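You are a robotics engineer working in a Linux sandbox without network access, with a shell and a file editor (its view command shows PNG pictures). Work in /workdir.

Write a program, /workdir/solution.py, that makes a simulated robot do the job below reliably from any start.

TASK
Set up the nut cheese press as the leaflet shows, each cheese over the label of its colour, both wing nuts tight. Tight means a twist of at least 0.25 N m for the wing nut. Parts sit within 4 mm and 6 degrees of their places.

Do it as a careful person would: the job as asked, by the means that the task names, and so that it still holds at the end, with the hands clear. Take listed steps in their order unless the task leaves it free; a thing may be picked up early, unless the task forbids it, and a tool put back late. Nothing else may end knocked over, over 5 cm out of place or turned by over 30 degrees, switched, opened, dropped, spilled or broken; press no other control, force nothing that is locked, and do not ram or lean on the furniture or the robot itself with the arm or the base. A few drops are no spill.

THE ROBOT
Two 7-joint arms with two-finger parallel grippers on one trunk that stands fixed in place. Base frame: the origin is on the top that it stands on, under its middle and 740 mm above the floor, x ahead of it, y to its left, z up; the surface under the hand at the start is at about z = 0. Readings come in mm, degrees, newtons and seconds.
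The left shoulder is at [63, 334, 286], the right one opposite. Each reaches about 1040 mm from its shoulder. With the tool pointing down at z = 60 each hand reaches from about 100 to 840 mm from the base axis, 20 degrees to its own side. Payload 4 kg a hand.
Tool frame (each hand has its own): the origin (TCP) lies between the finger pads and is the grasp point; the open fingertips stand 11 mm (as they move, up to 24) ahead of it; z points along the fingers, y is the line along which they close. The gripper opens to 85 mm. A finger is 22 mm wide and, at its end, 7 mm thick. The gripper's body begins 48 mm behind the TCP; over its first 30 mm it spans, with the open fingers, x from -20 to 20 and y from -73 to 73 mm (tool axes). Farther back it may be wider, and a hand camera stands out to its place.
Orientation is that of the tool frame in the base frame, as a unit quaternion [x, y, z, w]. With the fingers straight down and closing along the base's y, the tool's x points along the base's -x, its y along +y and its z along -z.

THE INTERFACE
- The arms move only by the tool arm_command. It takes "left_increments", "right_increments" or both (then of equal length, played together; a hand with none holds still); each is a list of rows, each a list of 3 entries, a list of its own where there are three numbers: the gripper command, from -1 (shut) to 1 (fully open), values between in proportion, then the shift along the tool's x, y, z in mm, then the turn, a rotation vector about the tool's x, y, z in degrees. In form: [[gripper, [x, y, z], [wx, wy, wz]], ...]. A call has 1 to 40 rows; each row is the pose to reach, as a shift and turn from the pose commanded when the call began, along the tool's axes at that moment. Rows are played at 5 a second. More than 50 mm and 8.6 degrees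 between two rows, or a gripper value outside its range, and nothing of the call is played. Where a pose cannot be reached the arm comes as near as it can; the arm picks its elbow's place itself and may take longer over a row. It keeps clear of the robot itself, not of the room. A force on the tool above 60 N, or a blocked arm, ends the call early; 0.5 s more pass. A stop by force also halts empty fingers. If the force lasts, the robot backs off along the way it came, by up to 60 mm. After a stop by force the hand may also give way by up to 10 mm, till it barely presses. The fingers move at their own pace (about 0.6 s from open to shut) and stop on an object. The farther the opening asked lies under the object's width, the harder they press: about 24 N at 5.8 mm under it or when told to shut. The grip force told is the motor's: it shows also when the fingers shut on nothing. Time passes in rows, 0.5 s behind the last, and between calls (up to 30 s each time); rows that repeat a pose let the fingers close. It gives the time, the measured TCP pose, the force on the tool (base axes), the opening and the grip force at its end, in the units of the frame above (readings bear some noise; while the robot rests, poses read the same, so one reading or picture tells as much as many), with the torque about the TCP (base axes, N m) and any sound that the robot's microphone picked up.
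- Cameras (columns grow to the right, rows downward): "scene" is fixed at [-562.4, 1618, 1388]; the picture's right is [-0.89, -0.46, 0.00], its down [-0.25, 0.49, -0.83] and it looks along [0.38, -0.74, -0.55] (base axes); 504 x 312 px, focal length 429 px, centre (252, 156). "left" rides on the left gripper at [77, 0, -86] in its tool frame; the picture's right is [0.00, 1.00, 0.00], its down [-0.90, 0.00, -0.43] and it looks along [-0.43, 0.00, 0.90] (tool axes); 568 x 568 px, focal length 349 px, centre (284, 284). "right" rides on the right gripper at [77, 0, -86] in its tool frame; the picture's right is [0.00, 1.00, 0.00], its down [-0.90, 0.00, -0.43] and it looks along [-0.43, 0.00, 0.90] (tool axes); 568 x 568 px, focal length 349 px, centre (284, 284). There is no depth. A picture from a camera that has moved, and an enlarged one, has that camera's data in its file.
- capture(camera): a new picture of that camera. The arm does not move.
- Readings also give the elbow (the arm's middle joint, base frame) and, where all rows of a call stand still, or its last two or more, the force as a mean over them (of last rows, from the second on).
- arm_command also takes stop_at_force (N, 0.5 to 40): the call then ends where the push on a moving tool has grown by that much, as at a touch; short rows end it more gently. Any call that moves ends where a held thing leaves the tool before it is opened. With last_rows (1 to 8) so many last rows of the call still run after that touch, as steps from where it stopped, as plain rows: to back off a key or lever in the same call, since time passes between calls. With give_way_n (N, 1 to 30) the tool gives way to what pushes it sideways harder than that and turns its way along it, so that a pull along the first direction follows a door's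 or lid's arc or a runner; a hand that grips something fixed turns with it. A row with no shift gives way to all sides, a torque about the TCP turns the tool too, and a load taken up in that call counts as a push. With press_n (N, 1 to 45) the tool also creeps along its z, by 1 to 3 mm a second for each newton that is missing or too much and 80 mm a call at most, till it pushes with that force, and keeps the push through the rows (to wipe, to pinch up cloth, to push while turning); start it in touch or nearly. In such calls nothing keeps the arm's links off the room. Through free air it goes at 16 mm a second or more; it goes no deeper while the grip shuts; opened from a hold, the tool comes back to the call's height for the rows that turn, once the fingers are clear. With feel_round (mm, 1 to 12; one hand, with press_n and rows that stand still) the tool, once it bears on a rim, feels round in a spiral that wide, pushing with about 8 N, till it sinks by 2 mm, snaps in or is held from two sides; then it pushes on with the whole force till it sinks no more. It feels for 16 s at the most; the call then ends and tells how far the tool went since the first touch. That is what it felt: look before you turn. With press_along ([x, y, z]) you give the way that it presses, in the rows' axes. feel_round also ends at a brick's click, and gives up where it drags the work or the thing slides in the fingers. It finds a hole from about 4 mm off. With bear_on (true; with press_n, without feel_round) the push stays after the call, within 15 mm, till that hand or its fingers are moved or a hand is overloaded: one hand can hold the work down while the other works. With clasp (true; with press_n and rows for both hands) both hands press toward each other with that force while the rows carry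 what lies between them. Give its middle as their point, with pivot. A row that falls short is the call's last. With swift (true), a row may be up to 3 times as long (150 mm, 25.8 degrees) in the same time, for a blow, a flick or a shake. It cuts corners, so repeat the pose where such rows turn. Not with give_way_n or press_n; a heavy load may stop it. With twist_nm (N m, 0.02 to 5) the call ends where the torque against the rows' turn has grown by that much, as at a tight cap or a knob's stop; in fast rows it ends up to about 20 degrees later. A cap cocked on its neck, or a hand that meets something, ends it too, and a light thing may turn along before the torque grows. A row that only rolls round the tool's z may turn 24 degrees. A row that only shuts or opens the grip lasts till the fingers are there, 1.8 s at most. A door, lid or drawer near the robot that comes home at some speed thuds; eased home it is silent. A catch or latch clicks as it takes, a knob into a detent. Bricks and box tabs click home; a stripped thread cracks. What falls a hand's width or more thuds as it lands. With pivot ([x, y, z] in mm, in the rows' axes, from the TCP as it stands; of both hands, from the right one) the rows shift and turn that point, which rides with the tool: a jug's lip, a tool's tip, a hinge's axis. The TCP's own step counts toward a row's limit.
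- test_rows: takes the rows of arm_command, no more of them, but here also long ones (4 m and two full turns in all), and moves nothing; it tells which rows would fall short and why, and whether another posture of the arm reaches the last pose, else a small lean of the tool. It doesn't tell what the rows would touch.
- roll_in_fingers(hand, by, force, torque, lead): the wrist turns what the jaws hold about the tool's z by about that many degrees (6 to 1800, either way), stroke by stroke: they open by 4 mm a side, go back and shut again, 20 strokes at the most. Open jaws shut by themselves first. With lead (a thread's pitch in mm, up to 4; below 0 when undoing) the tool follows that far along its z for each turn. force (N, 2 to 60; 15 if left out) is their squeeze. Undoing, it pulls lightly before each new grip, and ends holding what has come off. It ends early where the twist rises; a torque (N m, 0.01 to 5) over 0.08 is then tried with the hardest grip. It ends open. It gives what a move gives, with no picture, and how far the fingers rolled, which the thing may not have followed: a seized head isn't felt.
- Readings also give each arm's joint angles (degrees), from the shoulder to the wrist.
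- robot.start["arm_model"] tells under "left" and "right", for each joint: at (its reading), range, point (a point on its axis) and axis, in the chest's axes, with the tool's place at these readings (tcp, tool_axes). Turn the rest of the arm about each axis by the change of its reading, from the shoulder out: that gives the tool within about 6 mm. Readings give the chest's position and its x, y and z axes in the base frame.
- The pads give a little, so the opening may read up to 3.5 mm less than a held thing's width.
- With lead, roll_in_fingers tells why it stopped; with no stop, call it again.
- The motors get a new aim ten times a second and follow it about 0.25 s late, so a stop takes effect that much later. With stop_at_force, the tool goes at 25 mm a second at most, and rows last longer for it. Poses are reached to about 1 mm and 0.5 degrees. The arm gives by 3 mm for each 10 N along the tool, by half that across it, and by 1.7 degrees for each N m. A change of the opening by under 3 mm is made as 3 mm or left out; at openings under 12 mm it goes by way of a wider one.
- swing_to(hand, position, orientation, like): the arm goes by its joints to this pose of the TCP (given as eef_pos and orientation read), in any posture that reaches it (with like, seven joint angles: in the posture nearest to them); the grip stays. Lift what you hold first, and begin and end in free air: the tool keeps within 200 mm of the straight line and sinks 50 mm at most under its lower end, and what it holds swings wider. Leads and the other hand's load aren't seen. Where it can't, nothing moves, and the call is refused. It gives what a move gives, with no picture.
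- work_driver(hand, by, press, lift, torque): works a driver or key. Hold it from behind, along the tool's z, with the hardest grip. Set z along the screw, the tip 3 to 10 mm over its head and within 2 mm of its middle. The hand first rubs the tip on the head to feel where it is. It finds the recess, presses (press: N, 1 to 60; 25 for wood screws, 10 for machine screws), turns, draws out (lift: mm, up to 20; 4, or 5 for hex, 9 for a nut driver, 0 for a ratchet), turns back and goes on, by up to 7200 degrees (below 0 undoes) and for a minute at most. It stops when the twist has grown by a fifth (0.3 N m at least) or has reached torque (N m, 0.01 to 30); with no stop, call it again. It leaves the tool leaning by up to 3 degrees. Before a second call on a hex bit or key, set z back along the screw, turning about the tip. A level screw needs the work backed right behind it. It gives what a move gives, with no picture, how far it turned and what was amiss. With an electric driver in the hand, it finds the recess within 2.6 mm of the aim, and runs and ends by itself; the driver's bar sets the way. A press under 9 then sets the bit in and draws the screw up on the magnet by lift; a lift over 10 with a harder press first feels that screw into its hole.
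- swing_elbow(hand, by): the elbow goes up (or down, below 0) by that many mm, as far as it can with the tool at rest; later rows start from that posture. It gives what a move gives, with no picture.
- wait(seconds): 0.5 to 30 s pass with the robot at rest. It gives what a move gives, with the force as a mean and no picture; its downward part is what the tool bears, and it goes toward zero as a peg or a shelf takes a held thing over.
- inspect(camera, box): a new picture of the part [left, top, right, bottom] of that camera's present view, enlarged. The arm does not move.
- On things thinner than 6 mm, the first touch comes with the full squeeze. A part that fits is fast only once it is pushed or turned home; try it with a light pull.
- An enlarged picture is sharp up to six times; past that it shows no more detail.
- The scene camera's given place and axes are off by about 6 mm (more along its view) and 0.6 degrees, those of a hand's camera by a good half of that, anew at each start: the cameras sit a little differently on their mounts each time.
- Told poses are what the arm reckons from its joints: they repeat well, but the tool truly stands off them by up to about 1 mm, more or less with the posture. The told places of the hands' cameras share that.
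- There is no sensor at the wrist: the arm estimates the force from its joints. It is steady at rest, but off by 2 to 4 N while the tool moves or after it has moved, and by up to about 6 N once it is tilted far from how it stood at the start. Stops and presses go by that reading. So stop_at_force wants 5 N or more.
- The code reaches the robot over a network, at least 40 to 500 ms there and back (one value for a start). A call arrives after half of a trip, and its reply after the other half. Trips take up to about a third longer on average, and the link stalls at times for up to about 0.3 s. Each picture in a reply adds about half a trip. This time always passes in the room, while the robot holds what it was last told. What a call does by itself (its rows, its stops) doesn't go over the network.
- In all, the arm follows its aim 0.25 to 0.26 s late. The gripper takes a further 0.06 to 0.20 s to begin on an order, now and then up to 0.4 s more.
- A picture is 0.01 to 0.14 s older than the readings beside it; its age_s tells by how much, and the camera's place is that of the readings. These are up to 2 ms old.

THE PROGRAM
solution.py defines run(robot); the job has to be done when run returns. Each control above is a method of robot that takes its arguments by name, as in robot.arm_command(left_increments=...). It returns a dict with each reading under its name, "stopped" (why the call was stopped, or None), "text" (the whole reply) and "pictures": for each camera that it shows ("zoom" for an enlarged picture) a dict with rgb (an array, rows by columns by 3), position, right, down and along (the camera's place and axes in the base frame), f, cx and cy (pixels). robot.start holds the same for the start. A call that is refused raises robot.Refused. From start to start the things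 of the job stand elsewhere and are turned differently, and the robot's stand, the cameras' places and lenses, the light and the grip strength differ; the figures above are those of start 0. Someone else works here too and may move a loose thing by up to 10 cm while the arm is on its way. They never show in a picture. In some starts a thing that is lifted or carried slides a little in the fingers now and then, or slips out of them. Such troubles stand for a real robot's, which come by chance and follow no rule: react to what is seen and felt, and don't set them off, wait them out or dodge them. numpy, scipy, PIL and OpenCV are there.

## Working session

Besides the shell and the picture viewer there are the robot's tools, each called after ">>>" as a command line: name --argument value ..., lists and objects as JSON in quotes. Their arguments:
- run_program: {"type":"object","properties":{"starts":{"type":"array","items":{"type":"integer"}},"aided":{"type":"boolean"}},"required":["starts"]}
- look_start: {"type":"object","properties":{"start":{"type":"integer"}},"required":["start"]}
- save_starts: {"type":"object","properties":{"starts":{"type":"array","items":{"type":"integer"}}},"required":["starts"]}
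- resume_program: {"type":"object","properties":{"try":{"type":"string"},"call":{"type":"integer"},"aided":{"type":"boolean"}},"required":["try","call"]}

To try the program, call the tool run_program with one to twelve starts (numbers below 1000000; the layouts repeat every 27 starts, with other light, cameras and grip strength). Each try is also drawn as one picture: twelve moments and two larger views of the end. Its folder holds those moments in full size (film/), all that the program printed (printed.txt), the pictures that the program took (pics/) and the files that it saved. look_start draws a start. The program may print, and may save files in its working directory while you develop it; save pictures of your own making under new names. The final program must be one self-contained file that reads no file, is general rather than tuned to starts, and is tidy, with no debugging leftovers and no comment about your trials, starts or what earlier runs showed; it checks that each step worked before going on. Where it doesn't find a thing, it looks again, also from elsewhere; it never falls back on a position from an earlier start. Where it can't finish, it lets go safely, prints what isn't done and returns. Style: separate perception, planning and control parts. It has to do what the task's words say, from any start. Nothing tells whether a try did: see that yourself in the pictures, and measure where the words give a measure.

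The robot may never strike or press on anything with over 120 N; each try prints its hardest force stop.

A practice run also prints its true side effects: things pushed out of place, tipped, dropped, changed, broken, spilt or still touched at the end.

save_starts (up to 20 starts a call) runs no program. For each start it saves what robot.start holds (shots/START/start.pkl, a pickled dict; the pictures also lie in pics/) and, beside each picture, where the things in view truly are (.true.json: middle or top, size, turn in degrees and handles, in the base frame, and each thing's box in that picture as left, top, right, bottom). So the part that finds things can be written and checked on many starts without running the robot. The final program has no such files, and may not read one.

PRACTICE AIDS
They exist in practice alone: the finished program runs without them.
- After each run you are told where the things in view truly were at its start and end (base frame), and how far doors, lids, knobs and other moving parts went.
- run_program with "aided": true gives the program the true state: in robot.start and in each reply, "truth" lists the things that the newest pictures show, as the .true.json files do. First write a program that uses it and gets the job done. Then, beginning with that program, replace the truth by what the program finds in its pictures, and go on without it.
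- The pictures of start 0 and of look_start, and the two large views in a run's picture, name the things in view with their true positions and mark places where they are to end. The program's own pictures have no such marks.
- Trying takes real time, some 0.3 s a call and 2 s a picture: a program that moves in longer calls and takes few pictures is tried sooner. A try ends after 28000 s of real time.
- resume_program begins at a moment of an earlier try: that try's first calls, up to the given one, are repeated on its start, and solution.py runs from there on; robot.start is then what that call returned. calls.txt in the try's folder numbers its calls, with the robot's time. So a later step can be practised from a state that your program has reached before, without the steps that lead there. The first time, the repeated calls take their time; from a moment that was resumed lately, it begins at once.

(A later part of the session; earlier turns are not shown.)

>>> run_program --starts '[0,2,3,4,5,6,7,8,9,10,11,12]' --aided true

```text
start 0: the program ran to its end; ended at 131 s after 79 calls; force stops 0; side effects: none; picture: runs/008_start0/film.png
truly, at the start (base frame, mm): press slab middle [382.0, -23.0, 78.0], turned -97.0 degrees; drip pan middle [451.0, 273.0, 13.0], turned -89.0 degrees; drain plate middle [359.0, 356.0, 11.0], turned -89.0 degrees; cheese mould middle [272.0, 355.0, 28.0], turned -89.0 degrees; paprika nut cheese middle [270.0, -320.0, 16.0], turned -90.0 degrees; press plunger middle [348.0, -235.0, 24.0], turned -90.0 degrees; drain plate middle [361.0, 271.0, 11.0], turned -89.0 degrees; cheese mould middle [274.0, 270.0, 28.0], turned -89.0 degrees; plain nut cheese middle [270.0, -405.0, 16.0], turned -90.0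 degrees; press plunger middle [348.0, -320.0, 24.0], turned -90.0 degrees; drain plate middle [362.0, 186.0, 11.0], turned -89.0 degrees; cheese mould middle [275.0, 185.0, 28.0], turned -89.0 degrees; herb nut cheese middle [270.0, -235.0, 16.0], turned -90.0 degrees; press plunger middle [348.0, -405.0, 24.0], turned -90.0 degrees; press bar middle [536.0, -415.0, 14.0], turned 90.0 degrees; press spring middle [496.0, -100.0, 15.0], turned -166.0 degrees
truly, at the end (base frame, mm): press slab middle [382.0, -23.0, 78.0], turned -97.0 degrees; drip pan middle [451.0, 273.0, 13.0], turned -89.0 degrees; drain plate middle [359.0, 356.0, 11.0], turned -89.0 degrees; cheese mould middle [272.0, 355.0, 28.0], turned -89.0 degrees; paprika nut cheese middle [270.0, -320.0, 16.0], turned -90.0 degrees; press plunger middle [348.0, -235.0, 24.0], turned -90.0 degrees; drain plate middle [361.0, 271.0, 11.0], turned -89.0 degrees; cheese mould middle [274.0, 270.0, 28.0], turned -89.0 degrees; plain nut cheese middle [270.0, -405.0, 16.0], turned -90.0 degrees; press plunger middle [348.0, -320.0, 24.0], turned -90.0 degrees; drain plate middle [362.0, 186.0, 11.0], turned -89.0 degrees; cheese mould middle [275.0, 185.0, 28.0], turned -89.0 degrees; herb nut cheese middle [270.0, -235.0, 16.0], turned -90.0 degrees; press plunger middle [348.0, -405.0, 24.0], turned -90.0 degrees; press bar middle [536.0, -415.0, 14.0], turned 90.0 degrees; press spring middle [496.0, -100.0, 15.0], turned -166.0 degrees

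start 2: the program ran to its end; ended at 111 s after 79 calls; force stops 0; side effects: none; picture: runs/008_start2/film.png
truly, at the start (base frame, mm): press slab middle [383.0, -27.0, 78.0], turned -84.0 degrees; drip pan middle [447.0, 284.0, 13.0], turned -90.0 degrees; drain plate middle [357.0, 369.0, 11.0], turned -90.0 degrees; cheese mould middle [270.0, 368.0, 28.0], turned -90.0 degrees; paprika nut cheese middle [270.0, -320.0, 16.0], turned -90.0 degrees; press plunger middle [348.0, -235.0, 24.0], turned -90.0 degrees; drain plate middle [357.0, 284.0, 11.0], turned -90.0 degrees; cheese mould middle [270.0, 283.0, 28.0], turned -90.0 degrees; plain nut cheese middle [270.0, -405.0, 16.0], turned -90.0 degrees; press plunger middle [348.0, -320.0, 24.0], turned -90.0 degrees; drain plate middle [357.0, 199.0, 11.0], turned -90.0 degrees; cheese mould middle [270.0, 198.0, 28.0], turned -90.0 degrees; herb nut cheese middle [270.0, -235.0, 16.0], turned -90.0 degrees; press plunger middle [348.0, -405.0, 24.0], turned -90.0 degrees; press bar middle [480.0, -320.0, 24.0], turned -90.0 degrees; press spring middle [418.0, -215.0, 19.0], turned -90.0 degrees
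truly, at the end (base frame, mm): press slab middle [383.0, -27.0, 78.0], turned -84.0 degrees; drip pan middle [447.0, 284.0, 13.0], turned -90.0 degrees; drain plate middle [357.0, 369.0, 11.0], turned -90.0 degrees; cheese mould middle [270.0, 368.0, 28.0], turned -90.0 degrees; paprika nut cheese middle [270.0, -320.0, 16.0], turned -90.0 degrees; press plunger middle [348.0, -235.0, 24.0], turned -90.0 degrees; drain plate middle [357.0, 284.0, 11.0], turned -90.0 degrees; cheese mould middle [270.0, 283.0, 28.0], turned -90.0 degrees; plain nut cheese middle [270.0, -405.0, 16.0], turned -90.0 degrees; press plunger middle [348.0, -320.0, 24.0], turned -90.0 degrees; drain plate middle [357.0, 199.0, 11.0], turned -90.0 degrees; cheese mould middle [270.0, 198.0, 28.0], turned -90.0 degrees; herb nut cheese middle [270.0, -235.0, 16.0], turned -90.0 degrees; press plunger middle [348.0, -405.0, 24.0], turned -90.0 degrees; press bar middle [480.0, -320.0, 24.0], turned -90.0 degrees; press spring middle [418.0, -215.0, 19.0], turned -90.0 degrees

start 3: the program ran to its end; ended at 109 s after 79 calls; force stops 0; side effects: none; picture: runs/008_start3/film.png
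truly, at the start (base frame, mm): press slab middle [345.0, -20.0, 78.0], turned -90.0 degrees; drip pan middle [455.0, 280.0, 13.0], turned -90.0 degrees; drain plate middle [365.0, 365.0, 11.0], turned -90.0 degrees; cheese mould middle [278.0, 365.0, 28.0], turned -90.0 degrees; paprika nut cheese middle [267.0, -332.0, 16.0], turned -92.0 degrees; press plunger middle [347.0, -249.0, 24.0], turned -92.0 degrees; drain plate middle [365.0, 280.0, 11.0], turned -90.0 degrees; cheese mould middle [278.0, 280.0, 28.0], turned -90.0 degrees; plain nut cheese middle [264.0, -417.0, 16.0], turned -92.0 degrees; press plunger middle [344.0, -334.0, 24.0], turned -92.0 degrees; drain plate middle [365.0, 195.0, 11.0], turned -90.0 degrees; cheese mould middle [278.0, 195.0, 28.0], turned -90.0 degrees; herb nut cheese middle [269.0, -247.0, 16.0], turned -92.0 degrees; press plunger middle [342.0, -419.0, 24.0], turned -92.0 degrees; press bar middle [483.0, -410.0, 24.0], turned 101.0 degrees; press spring middle [474.0, -81.0, 15.0], turned -143.0 degrees
truly, at the end (base frame, mm): press slab middle [345.0, -20.0, 78.0], turned -90.0 degrees; drip pan middle [455.0, 280.0, 13.0], turned -90.0 degrees; drain plate middle [365.0, 365.0, 11.0], turned -90.0 degrees; cheese mould middle [278.0, 365.0, 28.0], turned -90.0 degrees; paprika nut cheese middle [266.0, -333.0, 16.0], turned -92.0 degrees; press plunger middle [347.0, -249.0, 24.0], turned -92.0 degrees; drain plate middle [365.0, 280.0, 11.0], turned -90.0 degrees; cheese mould middle [278.0, 280.0, 28.0], turned -90.0 degrees; plain nut cheese middle [264.0, -417.0, 16.0], turned -92.0 degrees; press plunger middle [344.0, -334.0, 24.0], turned -92.0 degrees; drain plate middle [365.0, 195.0, 11.0], turned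 -90.0 degrees; cheese mould middle [278.0, 195.0, 28.0], turned -90.0 degrees; herb nut cheese middle [269.0, -247.0, 16.0], turned -92.0 degrees; press plunger middle [342.0, -419.0, 24.0], turned -92.0 degrees; press bar middle [483.0, -410.0, 24.0], turned 101.0 degrees; press spring middle [474.0, -81.0, 15.0], turned -143.0 degrees

start 4: the program ran to its end; ended at 110 s after 79 calls; force stops 0; side effects: none; picture: runs/008_start4/film.png
truly, at the start (base frame, mm): press slab middle [345.0, -20.0, 78.0], turned -90.0 degrees; drip pan middle [442.0, 282.0, 13.0], turned -93.0 degrees; drain plate middle [357.0, 371.0, 11.0], turned -93.0 degrees; cheese mould middle [270.0, 376.0, 28.0], turned -93.0 degrees; paprika nut cheese middle [269.0, -321.0, 16.0], turned -91.0 degrees; press plunger middle [348.0, -237.0, 24.0], turned -91.0 degrees; drain plate middle [353.0, 287.0, 11.0], turned -93.0 degrees; cheese mould middle [266.0, 291.0, 28.0], turned -93.0 degrees; plain nut cheese middle [268.0, -406.0, 16.0], turned -91.0 degrees; press plunger middle [347.0, -322.0, 24.0], turned -91.0 degrees; drain plate middle [348.0, 202.0, 11.0], turned -93.0 degrees; cheese mould middle [261.0, 206.0, 28.0], turned -93.0 degrees; herb nut cheese middle [270.0, -236.0, 16.0], turned -91.0 degrees; press plunger middle [346.0, -407.0, 24.0], turned -91.0 degrees; press bar middle [507.0, -454.0, 21.0], turned -110.0 degrees; press spring middle [492.0, -77.0, 15.0], turned 27.0 degrees
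truly, at the end (base frame, mm): press slab middle [345.0, -20.0, 78.0], turned -90.0 degrees; drip pan middle [442.0, 282.0, 13.0], turned -93.0 degrees; drain plate middle [357.0, 371.0, 11.0], turned -93.0 degrees; cheese mould middle [270.0, 376.0, 28.0], turned -93.0 degrees; paprika nut cheese middle [269.0, -321.0, 16.0], turned -91.0 degrees; press plunger middle [348.0, -237.0, 24.0], turned -91.0 degrees; drain plate middle [353.0, 287.0, 11.0], turned -93.0 degrees; cheese mould middle [266.0, 291.0, 28.0], turned -93.0 degrees; plain nut cheese middle [268.0, -406.0, 16.0], turned -91.0 degrees; press plunger middle [347.0, -322.0, 24.0], turned -91.0 degrees; drain plate middle [348.0, 202.0, 11.0], turned -93.0 degrees; cheese mould middle [261.0, 206.0, 28.0], turned -93.0 degrees; herb nut cheese middle [270.0, -236.0, 16.0], turned -91.0 degrees; press plunger middle [346.0, -407.0, 24.0], turned -91.0 degrees; press bar middle [507.0, -454.0, 21.0], turned -110.0 degrees; press spring middle [492.0, -77.0, 15.0], turned 27.0 degrees

start 5: the program ran to its end; ended at 103 s after 79 calls; force stops 0; side effects: none; picture: runs/008_start5/film.png
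truly, at the start (base frame, mm): press slab middle [352.0, -22.0, 78.0], turned -92.0 degrees; drip pan middle [432.0, 289.0, 13.0], turned -87.0 degrees; drain plate middle [337.0, 369.0, 11.0], turned -87.0 degrees; cheese mould middle [251.0, 364.0, 28.0], turned -87.0 degrees; paprika nut cheese middle [265.0, -328.0, 16.0], turned -92.0 degrees; press plunger middle [346.0, -246.0, 24.0], turned -92.0 degrees; drain plate middle [342.0, 284.0, 11.0], turned -87.0 degrees; cheese mould middle [256.0, 279.0, 28.0], turned -87.0 degrees; plain nut cheese middle [261.0, -413.0, 16.0], turned -92.0 degrees; press plunger middle [343.0, -331.0, 24.0], turned -92.0 degrees; drain plate middle [347.0, 199.0, 11.0], turned -87.0 degrees; cheese mould middle [260.0, 194.0, 28.0], turned -87.0 degrees; herb nut cheese middle [269.0, -243.0, 16.0], turned -92.0 degrees; press plunger middle [339.0, -416.0, 24.0], turned -92.0 degrees; press bar middle [475.0, -337.0, 24.0], turned -92.0 degrees; press spring middle [456.0, -77.0, 15.0], turned -168.0 degrees
truly, at the end (base frame, mm): press slab middle [352.0, -22.0, 78.0], turned -92.0 degrees; drip pan middle [432.0, 289.0, 13.0], turned -87.0 degrees; drain plate middle [337.0, 369.0, 11.0], turned -87.0 degrees; cheese mould middle [251.0, 364.0, 28.0], turned -87.0 degrees; paprika nut cheese middle [265.0, -328.0, 16.0], turned -92.0 degrees; press plunger middle [346.0, -246.0, 24.0], turned -92.0 degrees; drain plate middle [342.0, 284.0, 11.0], turned -87.0 degrees; cheese mould middle [256.0, 279.0, 28.0], turned -87.0 degrees; plain nut cheese middle [261.0, -413.0, 16.0], turned -92.0 degrees; press plunger middle [343.0, -331.0, 24.0], turned -92.0 degrees; drain plate middle [347.0, 199.0, 11.0], turned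 -87.0 degrees; cheese mould middle [260.0, 194.0, 28.0], turned -87.0 degrees; herb nut cheese middle [269.0, -243.0, 16.0], turned -92.0 degrees; press plunger middle [339.0, -416.0, 24.0], turned -92.0 degrees; press bar middle [475.0, -337.0, 24.0], turned -92.0 degrees; press spring middle [456.0, -77.0, 15.0], turned -168.0 degrees

start 6: the program ran to its end; ended at 116 s after 79 calls; force stops 0; side effects: none; picture: runs/008_start6/film.png
truly, at the start (base frame, mm): press slab middle [361.0, -18.0, 78.0], turned -94.0 degrees; drip pan middle [449.0, 299.0, 13.0], turned -93.0 degrees; drain plate middle [364.0, 389.0, 11.0], turned -93.0 degrees; cheese mould middle [277.0, 393.0, 28.0], turned -93.0 degrees; paprika nut cheese middle [270.0, -320.0, 16.0], turned -90.0 degrees; press plunger middle [348.0, -235.0, 24.0], turned -90.0 degrees; drain plate middle [359.0, 304.0, 11.0], turned -93.0 degrees; cheese mould middle [272.0, 308.0, 28.0], turned -93.0 degrees; plain nut cheese middle [270.0, -405.0, 16.0], turned -90.0 degrees; press plunger middle [348.0, -320.0, 24.0], turned -90.0 degrees; drain plate middle [355.0, 219.0, 11.0], turned -93.0 degrees; cheese mould middle [268.0, 223.0, 28.0], turned -93.0 degrees; herb nut cheese middle [270.0, -235.0, 16.0], turned -90.0 degrees; press plunger middle [348.0, -405.0, 24.0], turned -90.0 degrees; press bar middle [459.0, -353.0, 24.0], turned -90.0 degrees; press spring middle [479.0, 114.0, 15.0], turned 166.0 degrees
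truly, at the end (base frame, mm): press slab middle [361.0, -18.0, 78.0], turned -94.0 degrees; drip pan middle [449.0, 299.0, 13.0], turned -93.0 degrees; drain plate middle [364.0, 389.0, 11.0], turned -93.0 degrees; cheese mould middle [277.0, 393.0, 28.0], turned -93.0 degrees; paprika nut cheese middle [270.0, -320.0, 16.0], turned -90.0 degrees; press plunger middle [348.0, -235.0, 24.0], turned -90.0 degrees; drain plate middle [359.0, 304.0, 11.0], turned -93.0 degrees; cheese mould middle [272.0, 308.0, 28.0], turned -93.0 degrees; plain nut cheese middle [270.0, -405.0, 16.0], turned -90.0 degrees; press plunger middle [348.0, -320.0, 24.0], turned -90.0 degrees; drain plate middle [355.0, 219.0, 11.0], turned -93.0 degrees; cheese mould middle [268.0, 223.0, 28.0], turned -93.0 degrees; herb nut cheese middle [270.0, -235.0, 16.0], turned -90.0 degrees; press plunger middle [348.0, -405.0, 24.0], turned -90.0 degrees; press bar middle [459.0, -353.0, 24.0], turned -90.0 degrees; press spring middle [479.0, 114.0, 15.0], turned 166.0 degrees

start 7: the program ran to its end; ended at 146 s after 79 calls; force stops 0; side effects: none; picture: runs/008_start7/film.png
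truly, at the start (base frame, mm): press slab middle [345.0, -20.0, 78.0], turned -90.0 degrees; drip pan middle [445.0, 294.0, 13.0], turned -87.0 degrees; drain plate middle [351.0, 374.0, 11.0], turned -87.0 degrees; cheese mould middle [264.0, 369.0, 28.0], turned -87.0 degrees; paprika nut cheese middle [270.0, -320.0, 16.0], turned -90.0 degrees; press plunger middle [348.0, -235.0, 24.0], turned -90.0 degrees; drain plate middle [355.0, 289.0, 11.0], turned -87.0 degrees; cheese mould middle [268.0, 284.0, 28.0], turned -87.0 degrees; plain nut cheese middle [270.0, -405.0, 16.0], turned -90.0 degrees; press plunger middle [348.0, -320.0, 24.0], turned -90.0 degrees; drain plate middle [360.0, 204.0, 11.0], turned -87.0 degrees; cheese mould middle [273.0, 199.0, 28.0], turned -87.0 degrees; herb nut cheese middle [270.0, -235.0, 16.0], turned -90.0 degrees; press plunger middle [348.0, -405.0, 24.0], turned -90.0 degrees; press bar middle [480.0, -320.0, 24.0], turned -90.0 degrees; press spring middle [500.0, -108.0, 15.0], turned 31.0 degrees
truly, at the end (base frame, mm): press slab middle [345.0, -20.0, 78.0], turned -90.0 degrees; drip pan middle [445.0, 294.0, 13.0], turned -87.0 degrees; drain plate middle [351.0, 374.0, 11.0], turned -87.0 degrees; cheese mould middle [264.0, 369.0, 28.0], turned -87.0 degrees; paprika nut cheese middle [270.0, -320.0, 16.0], turned -90.0 degrees; press plunger middle [348.0, -235.0, 24.0], turned -90.0 degrees; drain plate middle [355.0, 289.0, 11.0], turned -87.0 degrees; cheese mould middle [268.0, 284.0, 28.0], turned -87.0 degrees; plain nut cheese middle [270.0, -405.0, 16.0], turned -90.0 degrees; press plunger middle [348.0, -320.0, 24.0], turned -90.0 degrees; drain plate middle [360.0, 204.0, 11.0], turned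 -87.0 degrees; cheese mould middle [273.0, 199.0, 28.0], turned -87.0 degrees; herb nut cheese middle [270.0, -235.0, 16.0], turned -90.0 degrees; press plunger middle [348.0, -405.0, 24.0], turned -90.0 degrees; press bar middle [480.0, -320.0, 24.0], turned -90.0 degrees; press spring middle [500.0, -108.0, 15.0], turned 31.0 degrees

start 8: the program ran to its end; ended at 101 s after 79 calls; force stops 0; side effects: none; picture: runs/008_start8/film.png
truly, at the start (base frame, mm): press slab middle [345.0, -20.0, 78.0], turned -90.0 degrees; drip pan middle [449.0, 289.0, 13.0], turned -87.0 degrees; drain plate middle [355.0, 369.0, 11.0], turned -87.0 degrees; cheese mould middle [268.0, 365.0, 28.0], turned -87.0 degrees; paprika nut cheese middle [265.0, -322.0, 16.0], turned -90.0 degrees; press plunger middle [343.0, -237.0, 24.0], turned -90.0 degrees; drain plate middle [359.0, 284.0, 11.0], turned -87.0 degrees; cheese mould middle [272.0, 280.0, 28.0], turned -87.0 degrees; plain nut cheese middle [266.0, -407.0, 16.0], turned -90.0 degrees; press plunger middle [343.0, -322.0, 24.0], turned -90.0 degrees; drain plate middle [363.0, 199.0, 11.0], turned -87.0 degrees; herb nut cheese middle [265.0, -237.0, 16.0], turned -90.0 degrees; press plunger middle [344.0, -407.0, 24.0], turned -90.0 degrees; press bar middle [475.0, -321.0, 24.0], turned -90.0 degrees; press spring middle [477.0, -56.0, 15.0], turned 39.0 degrees; press spring middle [413.0, -271.0, 19.0], turned -90.0 degrees
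truly, at the end (base frame, mm): press slab middle [345.0, -20.0, 78.0], turned -90.0 degrees; drip pan middle [449.0, 289.0, 13.0], turned -87.0 degrees; drain plate middle [355.0, 369.0, 11.0], turned -87.0 degrees; cheese mould middle [268.0, 365.0, 28.0], turned -87.0 degrees; paprika nut cheese middle [265.0, -322.0, 16.0], turned -90.0 degrees; press plunger middle [343.0, -237.0, 24.0], turned -90.0 degrees; drain plate middle [359.0, 284.0, 11.0], turned -87.0 degrees; cheese mould middle [272.0, 280.0, 28.0], turned -87.0 degrees; plain nut cheese middle [266.0, -407.0, 16.0], turned -90.0 degrees; press plunger middle [343.0, -322.0, 24.0], turned -90.0 degrees; drain plate middle [363.0, 199.0, 11.0], turned -87.0 degrees; cheese mould middle [276.0, 195.0, 28.0], turned -87.0 degrees; herb nut cheese middle [265.0, -237.0, 16.0], turned -90.0 degrees; press plunger middle [344.0, -407.0, 24.0], turned -90.0 degrees; press bar middle [475.0, -321.0, 24.0], turned -90.0 degrees; press spring middle [477.0, -56.0, 15.0], turned 39.0 degrees

start 9: the program ran to its end; ended at 101 s after 79 calls; force stops 0; side effects: none; picture: runs/008_start9/film.png
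truly, at the start (base frame, mm): press slab middle [349.0, -15.0, 78.0], turned -90.0 degrees; drip pan middle [433.0, 274.0, 13.0], turned -89.0 degrees; drain plate middle [342.0, 358.0, 11.0], turned -89.0 degrees; cheese mould middle [255.0, 357.0, 28.0], turned -89.0 degrees; paprika nut cheese middle [268.0, -325.0, 16.0], turned -89.0 degrees; press plunger middle [344.0, -238.0, 24.0], turned -89.0 degrees; drain plate middle [343.0, 273.0, 11.0], turned -89.0 degrees; cheese mould middle [256.0, 272.0, 28.0], turned -89.0 degrees; plain nut cheese middle [270.0, -410.0, 16.0], turned -89.0 degrees; press plunger middle [346.0, -323.0, 24.0], turned -89.0 degrees; drain plate middle [344.0, 188.0, 11.0], turned -89.0 degrees; cheese mould middle [257.0, 187.0, 28.0], turned -89.0 degrees; herb nut cheese middle [266.0, -240.0, 16.0], turned -89.0 degrees; press plunger middle [348.0, -408.0, 24.0], turned -89.0 degrees; press bar middle [507.0, -380.0, 24.0], turned 69.0 degrees; press spring middle [485.0, -59.0, 15.0], turned -44.0 degrees
truly, at the end (base frame, mm): press slab middle [349.0, -15.0, 78.0], turned -90.0 degrees; drip pan middle [433.0, 274.0, 13.0], turned -89.0 degrees; drain plate middle [342.0, 358.0, 11.0], turned -89.0 degrees; cheese mould middle [255.0, 357.0, 28.0], turned -89.0 degrees; paprika nut cheese middle [268.0, -325.0, 16.0], turned -89.0 degrees; press plunger middle [344.0, -238.0, 24.0], turned -89.0 degrees; drain plate middle [343.0, 273.0, 11.0], turned -89.0 degrees; cheese mould middle [256.0, 272.0, 28.0], turned -89.0 degrees; plain nut cheese middle [270.0, -410.0, 16.0], turned -89.0 degrees; press plunger middle [346.0, -323.0, 24.0], turned -89.0 degrees; drain plate middle [344.0, 188.0, 11.0], turned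 -89.0 degrees; cheese mould middle [257.0, 187.0, 28.0], turned -89.0 degrees; herb nut cheese middle [266.0, -240.0, 16.0], turned -89.0 degrees; press plunger middle [348.0, -408.0, 24.0], turned -89.0 degrees; press bar middle [507.0, -380.0, 24.0], turned 69.0 degrees; press spring middle [485.0, -59.0, 15.0], turned -44.0 degrees

start 10: the program ran to its end; ended at 129 s after 79 calls; force stops 0; side effects: none; picture: runs/008_start10/film.png
truly, at the start (base frame, mm): press slab middle [373.0, -34.0, 78.0], turned -89.0 degrees; drip pan middle [454.0, 305.0, 13.0], turned -89.0 degrees; drain plate middle [362.0, 389.0, 11.0], turned -89.0 degrees; cheese mould middle [275.0, 387.0, 28.0], turned -89.0 degrees; paprika nut cheese middle [270.0, -320.0, 16.0], turned -90.0 degrees; press plunger middle [348.0, -235.0, 24.0], turned -90.0 degrees; drain plate middle [364.0, 304.0, 11.0], turned -89.0 degrees; cheese mould middle [277.0, 302.0, 28.0], turned -89.0 degrees; plain nut cheese middle [270.0, -405.0, 16.0], turned -90.0 degrees; press plunger middle [348.0, -320.0, 24.0], turned -90.0 degrees; drain plate middle [365.0, 219.0, 11.0], turned -89.0 degrees; cheese mould middle [278.0, 217.0, 28.0], turned -89.0 degrees; herb nut cheese middle [270.0, -235.0, 16.0], turned -90.0 degrees; press plunger middle [348.0, -405.0, 24.0], turned -90.0 degrees; press bar middle [480.0, -320.0, 24.0], turned -90.0 degrees; press spring middle [490.0, 38.0, 15.0], turned -109.0 degrees
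truly, at the end (base frame, mm): press slab middle [373.0, -34.0, 78.0], turned -89.0 degrees; drip pan middle [454.0, 305.0, 13.0], turned -89.0 degrees; drain plate middle [362.0, 389.0, 11.0], turned -89.0 degrees; cheese mould middle [275.0, 387.0, 28.0], turned -89.0 degrees; paprika nut cheese middle [270.0, -320.0, 16.0], turned -90.0 degrees; press plunger middle [348.0, -235.0, 24.0], turned -90.0 degrees; drain plate middle [364.0, 304.0, 11.0], turned -89.0 degrees; cheese mould middle [255.0, 282.0, 28.0], turned -90.0 degrees; plain nut cheese middle [270.0, -405.0, 16.0], turned -90.0 degrees; press plunger middle [348.0, -320.0, 24.0], turned -90.0 degrees; drain plate middle [365.0, 219.0, 11.0], turned -89.0 degrees; cheese mould middle [278.0, 217.0, 28.0], turned -89.0 degrees; herb nut cheese middle [270.0, -235.0, 16.0], turned -90.0 degrees; press plunger middle [348.0, -405.0, 24.0], turned -90.0 degrees; press bar middle [480.0, -320.0, 24.0], turned -90.0 degrees; press spring middle [490.0, 38.0, 15.0], turned -109.0 degrees

start 11: the program ran to its end; ended at 105 s after 79 calls; force stops 0; side effects: none; picture: runs/008_start11/film.png
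truly, at the start (base frame, mm): press slab middle [347.0, -20.0, 78.0], turned -91.0 degrees; drip pan middle [436.0, 292.0, 13.0], turned -92.0 degrees; drain plate middle [349.0, 380.0, 11.0], turned -92.0 degrees; cheese mould middle [262.0, 382.0, 28.0], turned -92.0 degrees; paprika nut cheese middle [270.0, -320.0, 16.0], turned -90.0 degrees; press plunger middle [348.0, -235.0, 24.0], turned -90.0 degrees; drain plate middle [346.0, 295.0, 11.0], turned -92.0 degrees; cheese mould middle [259.0, 297.0, 28.0], turned -92.0 degrees; plain nut cheese middle [270.0, -405.0, 16.0], turned -90.0 degrees; press plunger middle [348.0, -320.0, 24.0], turned -90.0 degrees; drain plate middle [344.0, 210.0, 11.0], turned -92.0 degrees; herb nut cheese middle [270.0, -235.0, 16.0], turned -90.0 degrees; press plunger middle [348.0, -405.0, 24.0], turned -90.0 degrees; press bar middle [517.0, -382.0, 22.0], turned 73.0 degrees; press spring middle [445.0, 38.0, 15.0], turned -23.0 degrees; press spring middle [418.0, -270.0, 19.0], turned -90.0 degrees
truly, at the end (base frame, mm): press slab middle [347.0, -20.0, 78.0], turned -91.0 degrees; drip pan middle [436.0, 292.0, 13.0], turned -92.0 degrees; drain plate middle [349.0, 380.0, 11.0], turned -92.0 degrees; cheese mould middle [262.0, 382.0, 28.0], turned -92.0 degrees; paprika nut cheese middle [270.0, -320.0, 16.0], turned -90.0 degrees; press plunger middle [348.0, -235.0, 24.0], turned -90.0 degrees; drain plate middle [346.0, 295.0, 11.0], turned -92.0 degrees; cheese mould middle [259.0, 297.0, 28.0], turned -92.0 degrees; plain nut cheese middle [270.0, -405.0, 16.0], turned -90.0 degrees; press plunger middle [348.0, -320.0, 24.0], turned -90.0 degrees; drain plate middle [344.0, 210.0, 11.0], turned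 -92.0 degrees; cheese mould middle [257.0, 212.0, 28.0], turned -92.0 degrees; herb nut cheese middle [270.0, -235.0, 16.0], turned -90.0 degrees; press plunger middle [348.0, -405.0, 24.0], turned -90.0 degrees; press bar middle [517.0, -382.0, 22.0], turned 73.0 degrees; press spring middle [445.0, 38.0, 15.0], turned -23.0 degrees

start 12: the program ran to its end; ended at 123 s after 79 calls; force stops 0; side effects: none; picture: runs/008_start12/film.png
truly, at the start (base frame, mm): press slab middle [361.0, -12.0, 78.0], turned -88.0 degrees; drip pan middle [450.0, 302.0, 13.0], turned -89.0 degrees; drain plate middle [358.0, 385.0, 11.0], turned -89.0 degrees; cheese mould middle [271.0, 383.0, 28.0], turned -89.0 degrees; paprika nut cheese middle [270.0, -320.0, 16.0], turned -90.0 degrees; press plunger middle [348.0, -235.0, 24.0], turned -90.0 degrees; drain plate middle [360.0, 300.0, 11.0], turned -89.0 degrees; cheese mould middle [273.0, 298.0, 28.0], turned -89.0 degrees; plain nut cheese middle [270.0, -405.0, 16.0], turned -90.0 degrees; press plunger middle [348.0, -320.0, 24.0], turned -90.0 degrees; drain plate middle [362.0, 215.0, 11.0], turned -89.0 degrees; cheese mould middle [275.0, 213.0, 28.0], turned -89.0 degrees; herb nut cheese middle [270.0, -235.0, 16.0], turned -90.0 degrees; press plunger middle [348.0, -405.0, 24.0], turned -90.0 degrees; press bar middle [480.0, -320.0, 24.0], turned -90.0 degrees; press spring middle [456.0, 47.0, 15.0], turned 155.0 degrees
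truly, at the end (base frame, mm): press slab middle [361.0, -12.0, 78.0], turned -88.0 degrees; drip pan middle [450.0, 302.0, 13.0], turned -89.0 degrees; drain plate middle [358.0, 385.0, 11.0], turned -89.0 degrees; cheese mould middle [271.0, 383.0, 28.0], turned -89.0 degrees; paprika nut cheese middle [270.0, -320.0, 16.0], turned -90.0 degrees; press plunger middle [348.0, -235.0, 24.0], turned -90.0 degrees; drain plate middle [360.0, 300.0, 11.0], turned -89.0 degrees; cheese mould middle [273.0, 298.0, 28.0], turned -89.0 degrees; plain nut cheese middle [270.0, -405.0, 16.0], turned -90.0 degrees; press plunger middle [348.0, -320.0, 24.0], turned -90.0 degrees; drain plate middle [362.0, 215.0, 11.0], turned -89.0 degrees; cheese mould middle [275.0, 213.0, 28.0], turned -89.0 degrees; herb nut cheese middle [270.0, -235.0, 16.0], turned -90.0 degrees; press plunger middle [348.0, -405.0, 24.0], turned -90.0 degrees; press bar middle [480.0, -320.0, 24.0], turned -90.0 degrees; press spring middle [456.0, 47.0, 15.0], turned 155.0 degrees
```

```bash
ls /workdir/runs
```

```text
002_start1
004_start1
005_start15
006_start15
007_start14
007_start15
008_start0
008_start10
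008_start11
008_start12
008_start2
008_start3
008_start4
008_start5
008_start6
008_start7
008_start8
008_start9
```

```bash
cd /workdir && python3 -c "
import pickle,numpy as np
np.set_printoptions(precision=2,suppress=True,linewidth=200)
for s in (2,):
    T=pickle.load(open(f'runs/008_start{s}/tr.pkl','rb')); t0=0
    for r in T:
        print(r['side'][0],'%-8s'%r['tag'],'%4.1f'%(r['t']-t0),r['c'].round(0),r['yaw'],r['pitch'],'e',r['e'],'r',r['r'],np.round(r['q']).astype(int),r['w'],r['gf'],r['stop'] or ''); t0=r['t']
for s in (10,11,8):
    L=pickle.load(open(f'runs/008_start{s}/log.pkl','rb'))
    print(s,[(n,[t['centre'][:2] for t in r['truth'] if 'mould' in t['name']]) for n,p,r in L[:9]])
for s in (0,2,3,4,5,6,7,8,9,10,11,12):
    T=pickle.load(open(f'runs/008_start{s}/tr.pkl','rb'))
    print(s,[(r['w'],r['gf']) for r in T if r['tag']=='grip'][::2], set(l for r in T for l in r['text'].split('\n') if not l.startswith(('time','left','right','chest'))and 'elbow' not in l))
"
```

```text
l mid       1.4 [455. -10. 280.] 0 10 e [-0.46 -0.3   0.1 ] r [ 0.24 -0.13  0.09] [ 31  38 -14  60   2  91 138] 85.3 0.1 
l go        1.9 [270. -20. 200.] 0 -10 e [-0.1 -0.2  0.3] r [-0.12 -0.1   0.1 ] [ 56  18 -12 108  17  52 102] 85.3 0.1 
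l l0        3.4 [360. 335. 280.] 90 10 e [0.3  0.54 0.3 ] r [-0.07  0.18  0.15] [  8   2  21 111 -11  70 106] 85.3 0.0 
l l1        3.1 [283. 300. 200.] 180 10 e [ 0.1  0.2 -0.4] r [0.1  0.24 0.12] [-12 -10 -18 138  -3  42  -4] 85.3 0.0 
l l2        3.2 [360. 204. 190.] 260 10 e [-0.45 -0.41 -0.1 ] r [-0.05  0.23 -0.07] [   9   16  -28  115   19   57 -127] 85.3 0.1 
l elbow     1.2 [360. 204. 190.] 260 10 e [-0.55 -0.51  0.1 ] r [ 0.03  0.15 -0.17] [   9   16  -28  115   19   57 -127] 85.3 0.0 
l go        2.2 [447. 284. 100.] 270 0 e [-0.4 -1.1 -0.2] r [-0.16  0.    0.16] [  -9   30  -21  114   16   39 -113] 85.3 0.0 
l go        2.8 [357. 284.  95.] 225 0 e [0.  0.  0.3] r [0.11 0.04 0.03] [-18  25 -34 130  27  32 -82] 58.3 0.2 
l elbow     1.3 [357. 284.  95.] 225 0 e [ 0.  -0.2  0.3] r [0.11 0.04 0.03] [-12  23 -27 130  21  31 -76] 58.3 0.0 
l go        2.0 [270. 283. 120.] 180 -12 e [-0.1 -0.6 -0.1] r [-0.1   0.05  0.13] [-28  23 -47 132  18  45 -33] 66.4 0.0 
l go        1.5 [360. 300. 200.] 180 0 e [ 0.3 -0.5  0.5] r [-0.11  0.11 -0.11] [-39  13 -52 119  13  53 -20] 66.4 0.0 
l go        3.0 [383. -27. 200.] 135 0 e [0.2 0.3 0.8] r [0.04 0.11 0.18] [ 17  39 -54  87  33  70 -30] 45.1 0.2 
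l elbow     2.1 [383. -27. 200.] 135 0 e [0.4 0.6 0.7] r [-0.06  0.15  0.33] [ 36  30 -18  88  10  63 -12] 45.1 0.1 
l desc      2.0 [383. -27. 110.] 135 0 e [-0.3 -0.2  0.9] r [-0.06  0.15  0.33] [ 37  37 -16  95  13  50 -14] 45.1 0.0 
l desc      0.8 [383. -27.  80.] 135 0 e [ 0.2 -0.7  0.1] r [0.09 0.21 0.23] [ 38  40 -16  96  14  46 -15] 45.1 0.1 
l desc      0.9 [383. -27.  72.] 135 0 e [ 0.2 -0.4  0.5] r [0.04 0.11 0.33] [ 38  41 -15  97  14  44 -15] 45.1 0.1 
l desc      0.8 [383. -27.  66.] 135 0 e [ 0.1 -0.7  0.4] r [0.09 0.21 0.33] [ 38  41 -15  97  14  44 -15] 45.1 0.1 
l desc      0.9 [383. -27.  60.] 135 0 e [ 0.3 -0.8  0.3] r [0.04 0.11 0.33] [ 38  42 -15  97  14  43 -15] 45.1 0.1 
l desc      0.8 [383. -27.  54.] 135 0 e [-0.2 -0.6  0.6] r [0.04 0.11 0.33] [ 38  42 -15  98  15  42 -16] 45.1 0.1 
l up        0.9 [383. -27.  80.] 135 0 e [-0.1 -0.3  0.5] r [-0.11  0.04  0.33] [ 38  40 -15  97  14  45 -15] 45.1 0.1 
l desc      0.8 [384. -27.  66.] 135 0 e [ 0.5 -1.   0.6] r [0.04 0.11 0.33] [ 38  41 -15  97  14  44 -15] 45.1 0.0 
l slow      1.2 [384. -27.  54.] 135 0 e [ 0.5 -0.5  0.2] r [0.04 0.11 0.33] [ 38  43 -14  97  15  42 -15] 45.1 0.0 
l up        0.9 [383. -27.  80.] 135 0 e [ 0.5 -0.4  1. ] r [-0.11  0.04  0.33] [ 38  40 -15  97  14  45 -15] 45.1 0.0 
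l desc      0.8 [383. -26.  66.] 135 0 e [ 0.2 -0.4  0.6] r [0.04 0.11 0.33] [ 38  41 -15  97  14  44 -15] 45.1 0.0 
l slow      1.3 [383. -26.  54.] 135 0 e [ 0.7 -0.7  0.4] r [0.04 0.11 0.33] [ 38  42 -14  98  14  42 -15] 45.1 0.2 
l up        0.8 [383. -27.  80.] 135 0 e [-0.2 -0.3  0.3] r [0.04 0.11 0.33] [ 38  40 -15  97  14  45 -15] 45.1 0.1 
l desc      0.9 [382. -27.  66.] 135 0 e [ 0.2 -0.2  0.1] r [0.09 0.21 0.33] [ 38  41 -15  97  14  44 -15] 45.1 0.2 
l slow      1.2 [382. -27.  54.] 135 0 e [ 0.6 -0.4  0.7] r [0.04 0.11 0.33] [ 38  42 -14  98  14  42 -15] 45.1 0.1 
l tiny      0.9 [383. -27.  54.] 135 0 e [ 0.5 -0.7  0.8] r [0.04 0.11 0.33] [ 38  42 -14  98  14  42 -15] 45.1 0.0 
l tiny      0.8 [384. -27.  54.] 135 0 e [ 0.2 -0.8  0.6] r [0.04 0.11 0.33] [ 38  42 -14  98  14  42 -15] 45.1 0.0 
l tiny      0.9 [384. -27.  54.] 135 0 e [-0.1 -0.8  0.7] r [0.04 0.11 0.33] [ 38  42 -14  98  14  42 -15] 45.1 0.1 
l tiny      0.8 [384. -27.  54.] 135 0 e [-0.4 -0.8  0.7] r [0.04 0.11 0.33] [ 38  42 -14  98  14  42 -15] 45.1 0.1 
l go        1.8 [383. -27. 260.] 135 0 e [ 0.4 -0.5  0.5] r [-0.11  0.04  0.23] [ 36  27 -18  81   8  73 -10] 45.1 0.1 
l go        2.2 [360. 330. 280.] 135 0 e [ 0.1  0.6 -0.2] r [-0.36  0.03  0.33] [ -4   1  -3 111   0  68  45] 45.1 0.1 
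r r0        2.9 [ 390. -285.  280.] 90 10 e [-0.7   0.34  1.  ] r [0.26 0.02 0.24] [  48    7   36  106    6   70 -104] 85.3 0.0 
r r1        3.1 [ 345. -350.  280.] 180 10 e [-0.44  0.4  -0.5 ] r [ 0.08 -0.33  0.35] [ 53 -15  46 122  14  59 -13] 85.3 0.1 
r r2        3.2 [ 330. -376.  190.] 260 10 e [ 3.45  5.89 32.  ] r [ -0.64   0.2  -29.65] [ 76 -22  76 127  18  53  40] 85.3 0.1 stopped in row 8 (right hand): the arm was blocked (upper arm on something outside); the commanded pose is now the measured one
r elbow     2.1 [ 330. -376.  190.] 260 10 e [ 3.55  5.99 32.1 ] r [ -0.49   0.03 -29.66] [ 59  -8  72 127  -1  51  64] 85.3 0.1 
r r3        3.6 [ 317. -264.  190.] 140 10 e [60.57 -1.38 30.3 ] r [ -0.54   0.27 -29.69] [ 41   8  22 116   9  56 -93] 85.3 0.1 
r go        2.2 [ 270. -320.  100.] 180 -12 e [38.2 28.2 31.2] r [ -0.44   0.35 -29.67] [  3  17   3 127  -9  47 -24] 58.1 0.1 
r slow      3.3 [ 270. -320.   40.] 180 -12 e [38.3 27.4 30.9] r [ -0.44   0.23 -29.67] [  2  26   2 131 -11  34 -20] 58.1 0.1 
r grip      1.0 [ 270. -320.   40.] 180 -12 e [38.2 27.5 30.9] r [ -0.44   0.23 -29.67] [  2  26   2 131 -12  34 -20] 42.1 0.1 
r grip      1.1 [ 270. -320.   40.] 180 -12 e [38.2 27.4 30.9] r [ -0.44   0.23 -29.67] [  2  26   2 131 -12  34 -20] 50.0 0.1 
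r grip      1.0 [ 270. -320.   40.] 180 -12 e [38.2 27.4 30.8] r [ -0.44   0.23 -29.67] [  2  26   2 131 -12  34 -20] 42.1 0.0 
r grip      1.0 [ 270. -320.   40.] 180 -12 e [38.2 27.4 30.8] r [ -0.44   0.23 -29.67] [  2  26   2 131 -12  34 -20] 50.0 0.0 
r grip      1.1 [ 270. -320.   40.] 180 -12 e [38.2 27.4 31.6] r [ -0.44   0.23 -29.67] [  2  26   2 131 -11  34 -21] 41.3 0.1 
r grip      1.0 [ 270. -320.   40.] 180 -12 e [38.1 27.4 31.6] r [ -0.44   0.23 -29.67] [  2  26   2 131 -11  34 -21] 50.0 0.1 
r grip      1.3 [ 270. -320.   40.] 180 -12 e [38.1 27.4 31.6] r [ -0.44   0.23 -29.67] [  2  26   2 131 -11  34 -21] 0.0 33.9 
r grip      1.4 [ 270. -320.   40.] 180 -12 e [38.1 27.4 31.5] r [ -0.44   0.23 -29.67] [  2  26   2 131 -11  34 -21] 58.1 0.1 
r go        1.1 [ 270. -320.  120.] 180 -12 e [38.7 27.8 31.7] r [ -0.44  -0.   -29.68] [  4  14   3 126  -8  51 -25] 58.1 0.1 
r go        1.9 [ 348. -320.  115.] 135 0 e [ 28.3 -10.8  30.9] r [ -0.84   0.1  -29.79] [ 12  15  15 124  -5  42 -70] 40.0 0.1 
r go        1.3 [ 418. -270.  105.] 135 0 e [ 44.4 -51.6  30.3] r [ -0.9    0.25 -29.79] [ 12  26  14 109  -7  46 -69] 34.0 0.1 
r go        2.1 [ 418. -337.  100.] 90 0 e [ 10.9 -43.1  31.5] r [ -0.57   0.08 -29.84] [ 13  24  27 116 -14  44 -97] 34.0 0.1 
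r go        1.4 [ 480. -320.  170.] 90 0 e [ 11.1 -76.   31.1] r [ -0.74   0.25 -29.74] [ 12  25  28  98 -12  61 -99] 59.9 0.1 
r bar1      3.2 [ 423. -320.  190.] 180 10 e [ 18.75 -47.3   31.7 ] r [ -0.54   0.03 -29.71] [  8  10  11 114   4  48 -29] 59.9 0.1 
r go        2.1 [ 400. -250.  260.] 135 0 e [ 56.9 -44.1  30.3] r [ -0.54   0.22 -29.79] [ 17  14  15  94  -3  73 -76] 59.9 0.0 
r go        2.0 [ 383. -127.  240.] 135 0 e [120.5 -52.6  29. ] r [ -0.54   0.22 -29.72] [ 26  24  12  84  -4  74 -89] 59.9 0.1 
r swing    10.9 [ 400. -350.  280.] 270 0 e [0.1 0.4 0.3] r [ 0.24 -0.08 -0.16] [-12   7 -10 104   1  69  92] 59.9 0.0 
r fastroll  3.7 [ 400. -350.  280.] 70 0 e [-0.1  0.5  0. ] r [-0.09 -0.07 -0.36] [ 64  24  93 106 -25  76 -74] 59.9 0.1 
10 [('mid', [[275.0, 387.0], [277.0, 302.0], [278.0, 217.0]]), ('label', [[275.0, 387.0], [277.0, 302.0], [278.0, 217.0]]), ('l0', [[275.0, 387.0], [277.0, 302.0], [278.0, 217.0]]), ('l1', [[275.0, 387.0], [277.0, 302.0], [278.0, 217.0]]), ('l2', [[275.0, 387.0], [277.0, 302.0], [278.0, 217.0]]), ('pan', [[275.0, 387.0], [277.0, 302.0], [278.0, 217.0]]), ('plate', [[275.0, 387.0], [277.0, 302.0], [278.0, 217.0]]), ('mould', [[275.0, 387.0], [255.0, 282.0], [278.0, 217.0]]), ('slabL', [[275.0, 387.0], [255.0, 282.0], [278.0, 217.0]])]
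11 [('mid', [[262.0, 382.0], [259.0, 297.0], [257.0, 212.0]]), ('label', [[262.0, 382.0], [259.0, 297.0], [257.0, 212.0]]), ('l0', [[262.0, 382.0], [259.0, 297.0], [257.0, 212.0]]), ('l1', [[262.0, 382.0], [259.0, 297.0], [257.0, 212.0]]), ('l2', [[262.0, 382.0], [259.0, 297.0], [257.0, 212.0]]), ('pan', [[262.0, 382.0], [259.0, 297.0], [257.0, 212.0]]), ('plate', [[262.0, 382.0], [259.0, 297.0], [257.0, 212.0]]), ('mould', [[262.0, 382.0], [259.0, 297.0], [257.0, 212.0]]), ('slabL', [[262.0, 382.0], [259.0, 297.0], [257.0, 212.0]])]
8 [('mid', [[268.0, 365.0], [272.0, 280.0], [276.0, 195.0]]), ('label', [[268.0, 365.0], [272.0, 280.0], [276.0, 195.0]]), ('l0', [[268.0, 365.0], [272.0, 280.0], [276.0, 195.0]]), ('l1', [[268.0, 365.0], [272.0, 280.0], [276.0, 195.0]]), ('l2', [[268.0, 365.0], [272.0, 280.0], [276.0, 195.0]]), ('pan', [[268.0, 365.0], [272.0, 280.0], [276.0, 195.0]]), ('plate', [[268.0, 365.0], [272.0, 280.0], [276.0, 195.0]]), ('mould', [[268.0, 365.0], [272.0, 280.0], [276.0, 195.0]]), ('slabL', [[268.0, 365.0], [272.0, 280.0]])]
0 [(44.0, 3.1), (43.5, 5.4), (43.5, 4.9), (43.2, 23.9)] set()
2 [(42.1, 0.1), (42.1, 0.0), (41.3, 0.1), (0.0, 33.9)] {'stopped in row 8 (right hand): the arm was blocked (upper arm on something outside); the commanded pose is now the measured one', 'the right upper arm leant on something, up to 46 N', 'stops so far: 1', 'hardest press of base, trunk or arm so far: 45 N'}
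3 [(43.9, 3.2), (43.9, 3.8), (43.6, 5.1), (43.2, 27.4)] set()
4 [(42.0, 0.0), (42.0, 0.2), (41.2, 0.0), (0.0, 33.5)] {'stops so far: 1', 'the right upper arm leant on something, up to 27 N', 'stopped in row 9 (right hand): the arm was blocked (upper arm on something outside); the commanded pose is now the measured one'}
5 [(43.6, 4.2), (43.6, 5.6), (43.6, 7.6), (43.1, 40.4)] set()
6 [(43.7, 4.1), (43.7, 4.3), (43.7, 6.1), (43.3, 34.7)] set()
7 [(42.0, 0.1), (42.0, 0.0), (41.2, 0.1), (0.0, 17.7)] {'stopped in row 10 (right hand): the arm was blocked (upper arm on something outside); the commanded pose is now the measured one', 'the right upper arm leant on something, up to 14 N', 'the right upper arm leant on something, up to 25 N', 'stops so far: 1'}
8 [(42.0, 0.0), (42.0, 0.1), (41.2, 0.2), (0.0, 27.9)] {'the right upper arm leant on something, up to 13 N', 'the right upper arm leant on something, up to 50 N', 'stops so far: 1', 'stops so far: 2', 'stopped in row 11 (right hand): the arm was blocked (upper arm on something outside); the commanded pose is now the measured one', 'hardest press of base, trunk or arm so far: 49 N', 'the right upper arm leant on something, up to 28 N', 'stopped in row 3 (right hand): the arm was blocked (upper arm on something outside); the commanded pose is now the measured one'}
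9 [(43.7, 3.3), (43.7, 4.4), (43.7, 6.5), (43.2, 34.5)] set()
10 [(43.5, 4.8), (43.5, 4.4), (43.5, 7.5), (43.1, 44.6)] set()
11 [(44.0, 3.6), (44.0, 3.1), (43.7, 4.7), (43.1, 29.8)] set()
12 [(44.1, 2.9), (44.1, 2.8), (43.5, 3.8), (43.2, 21.5)] set()
```

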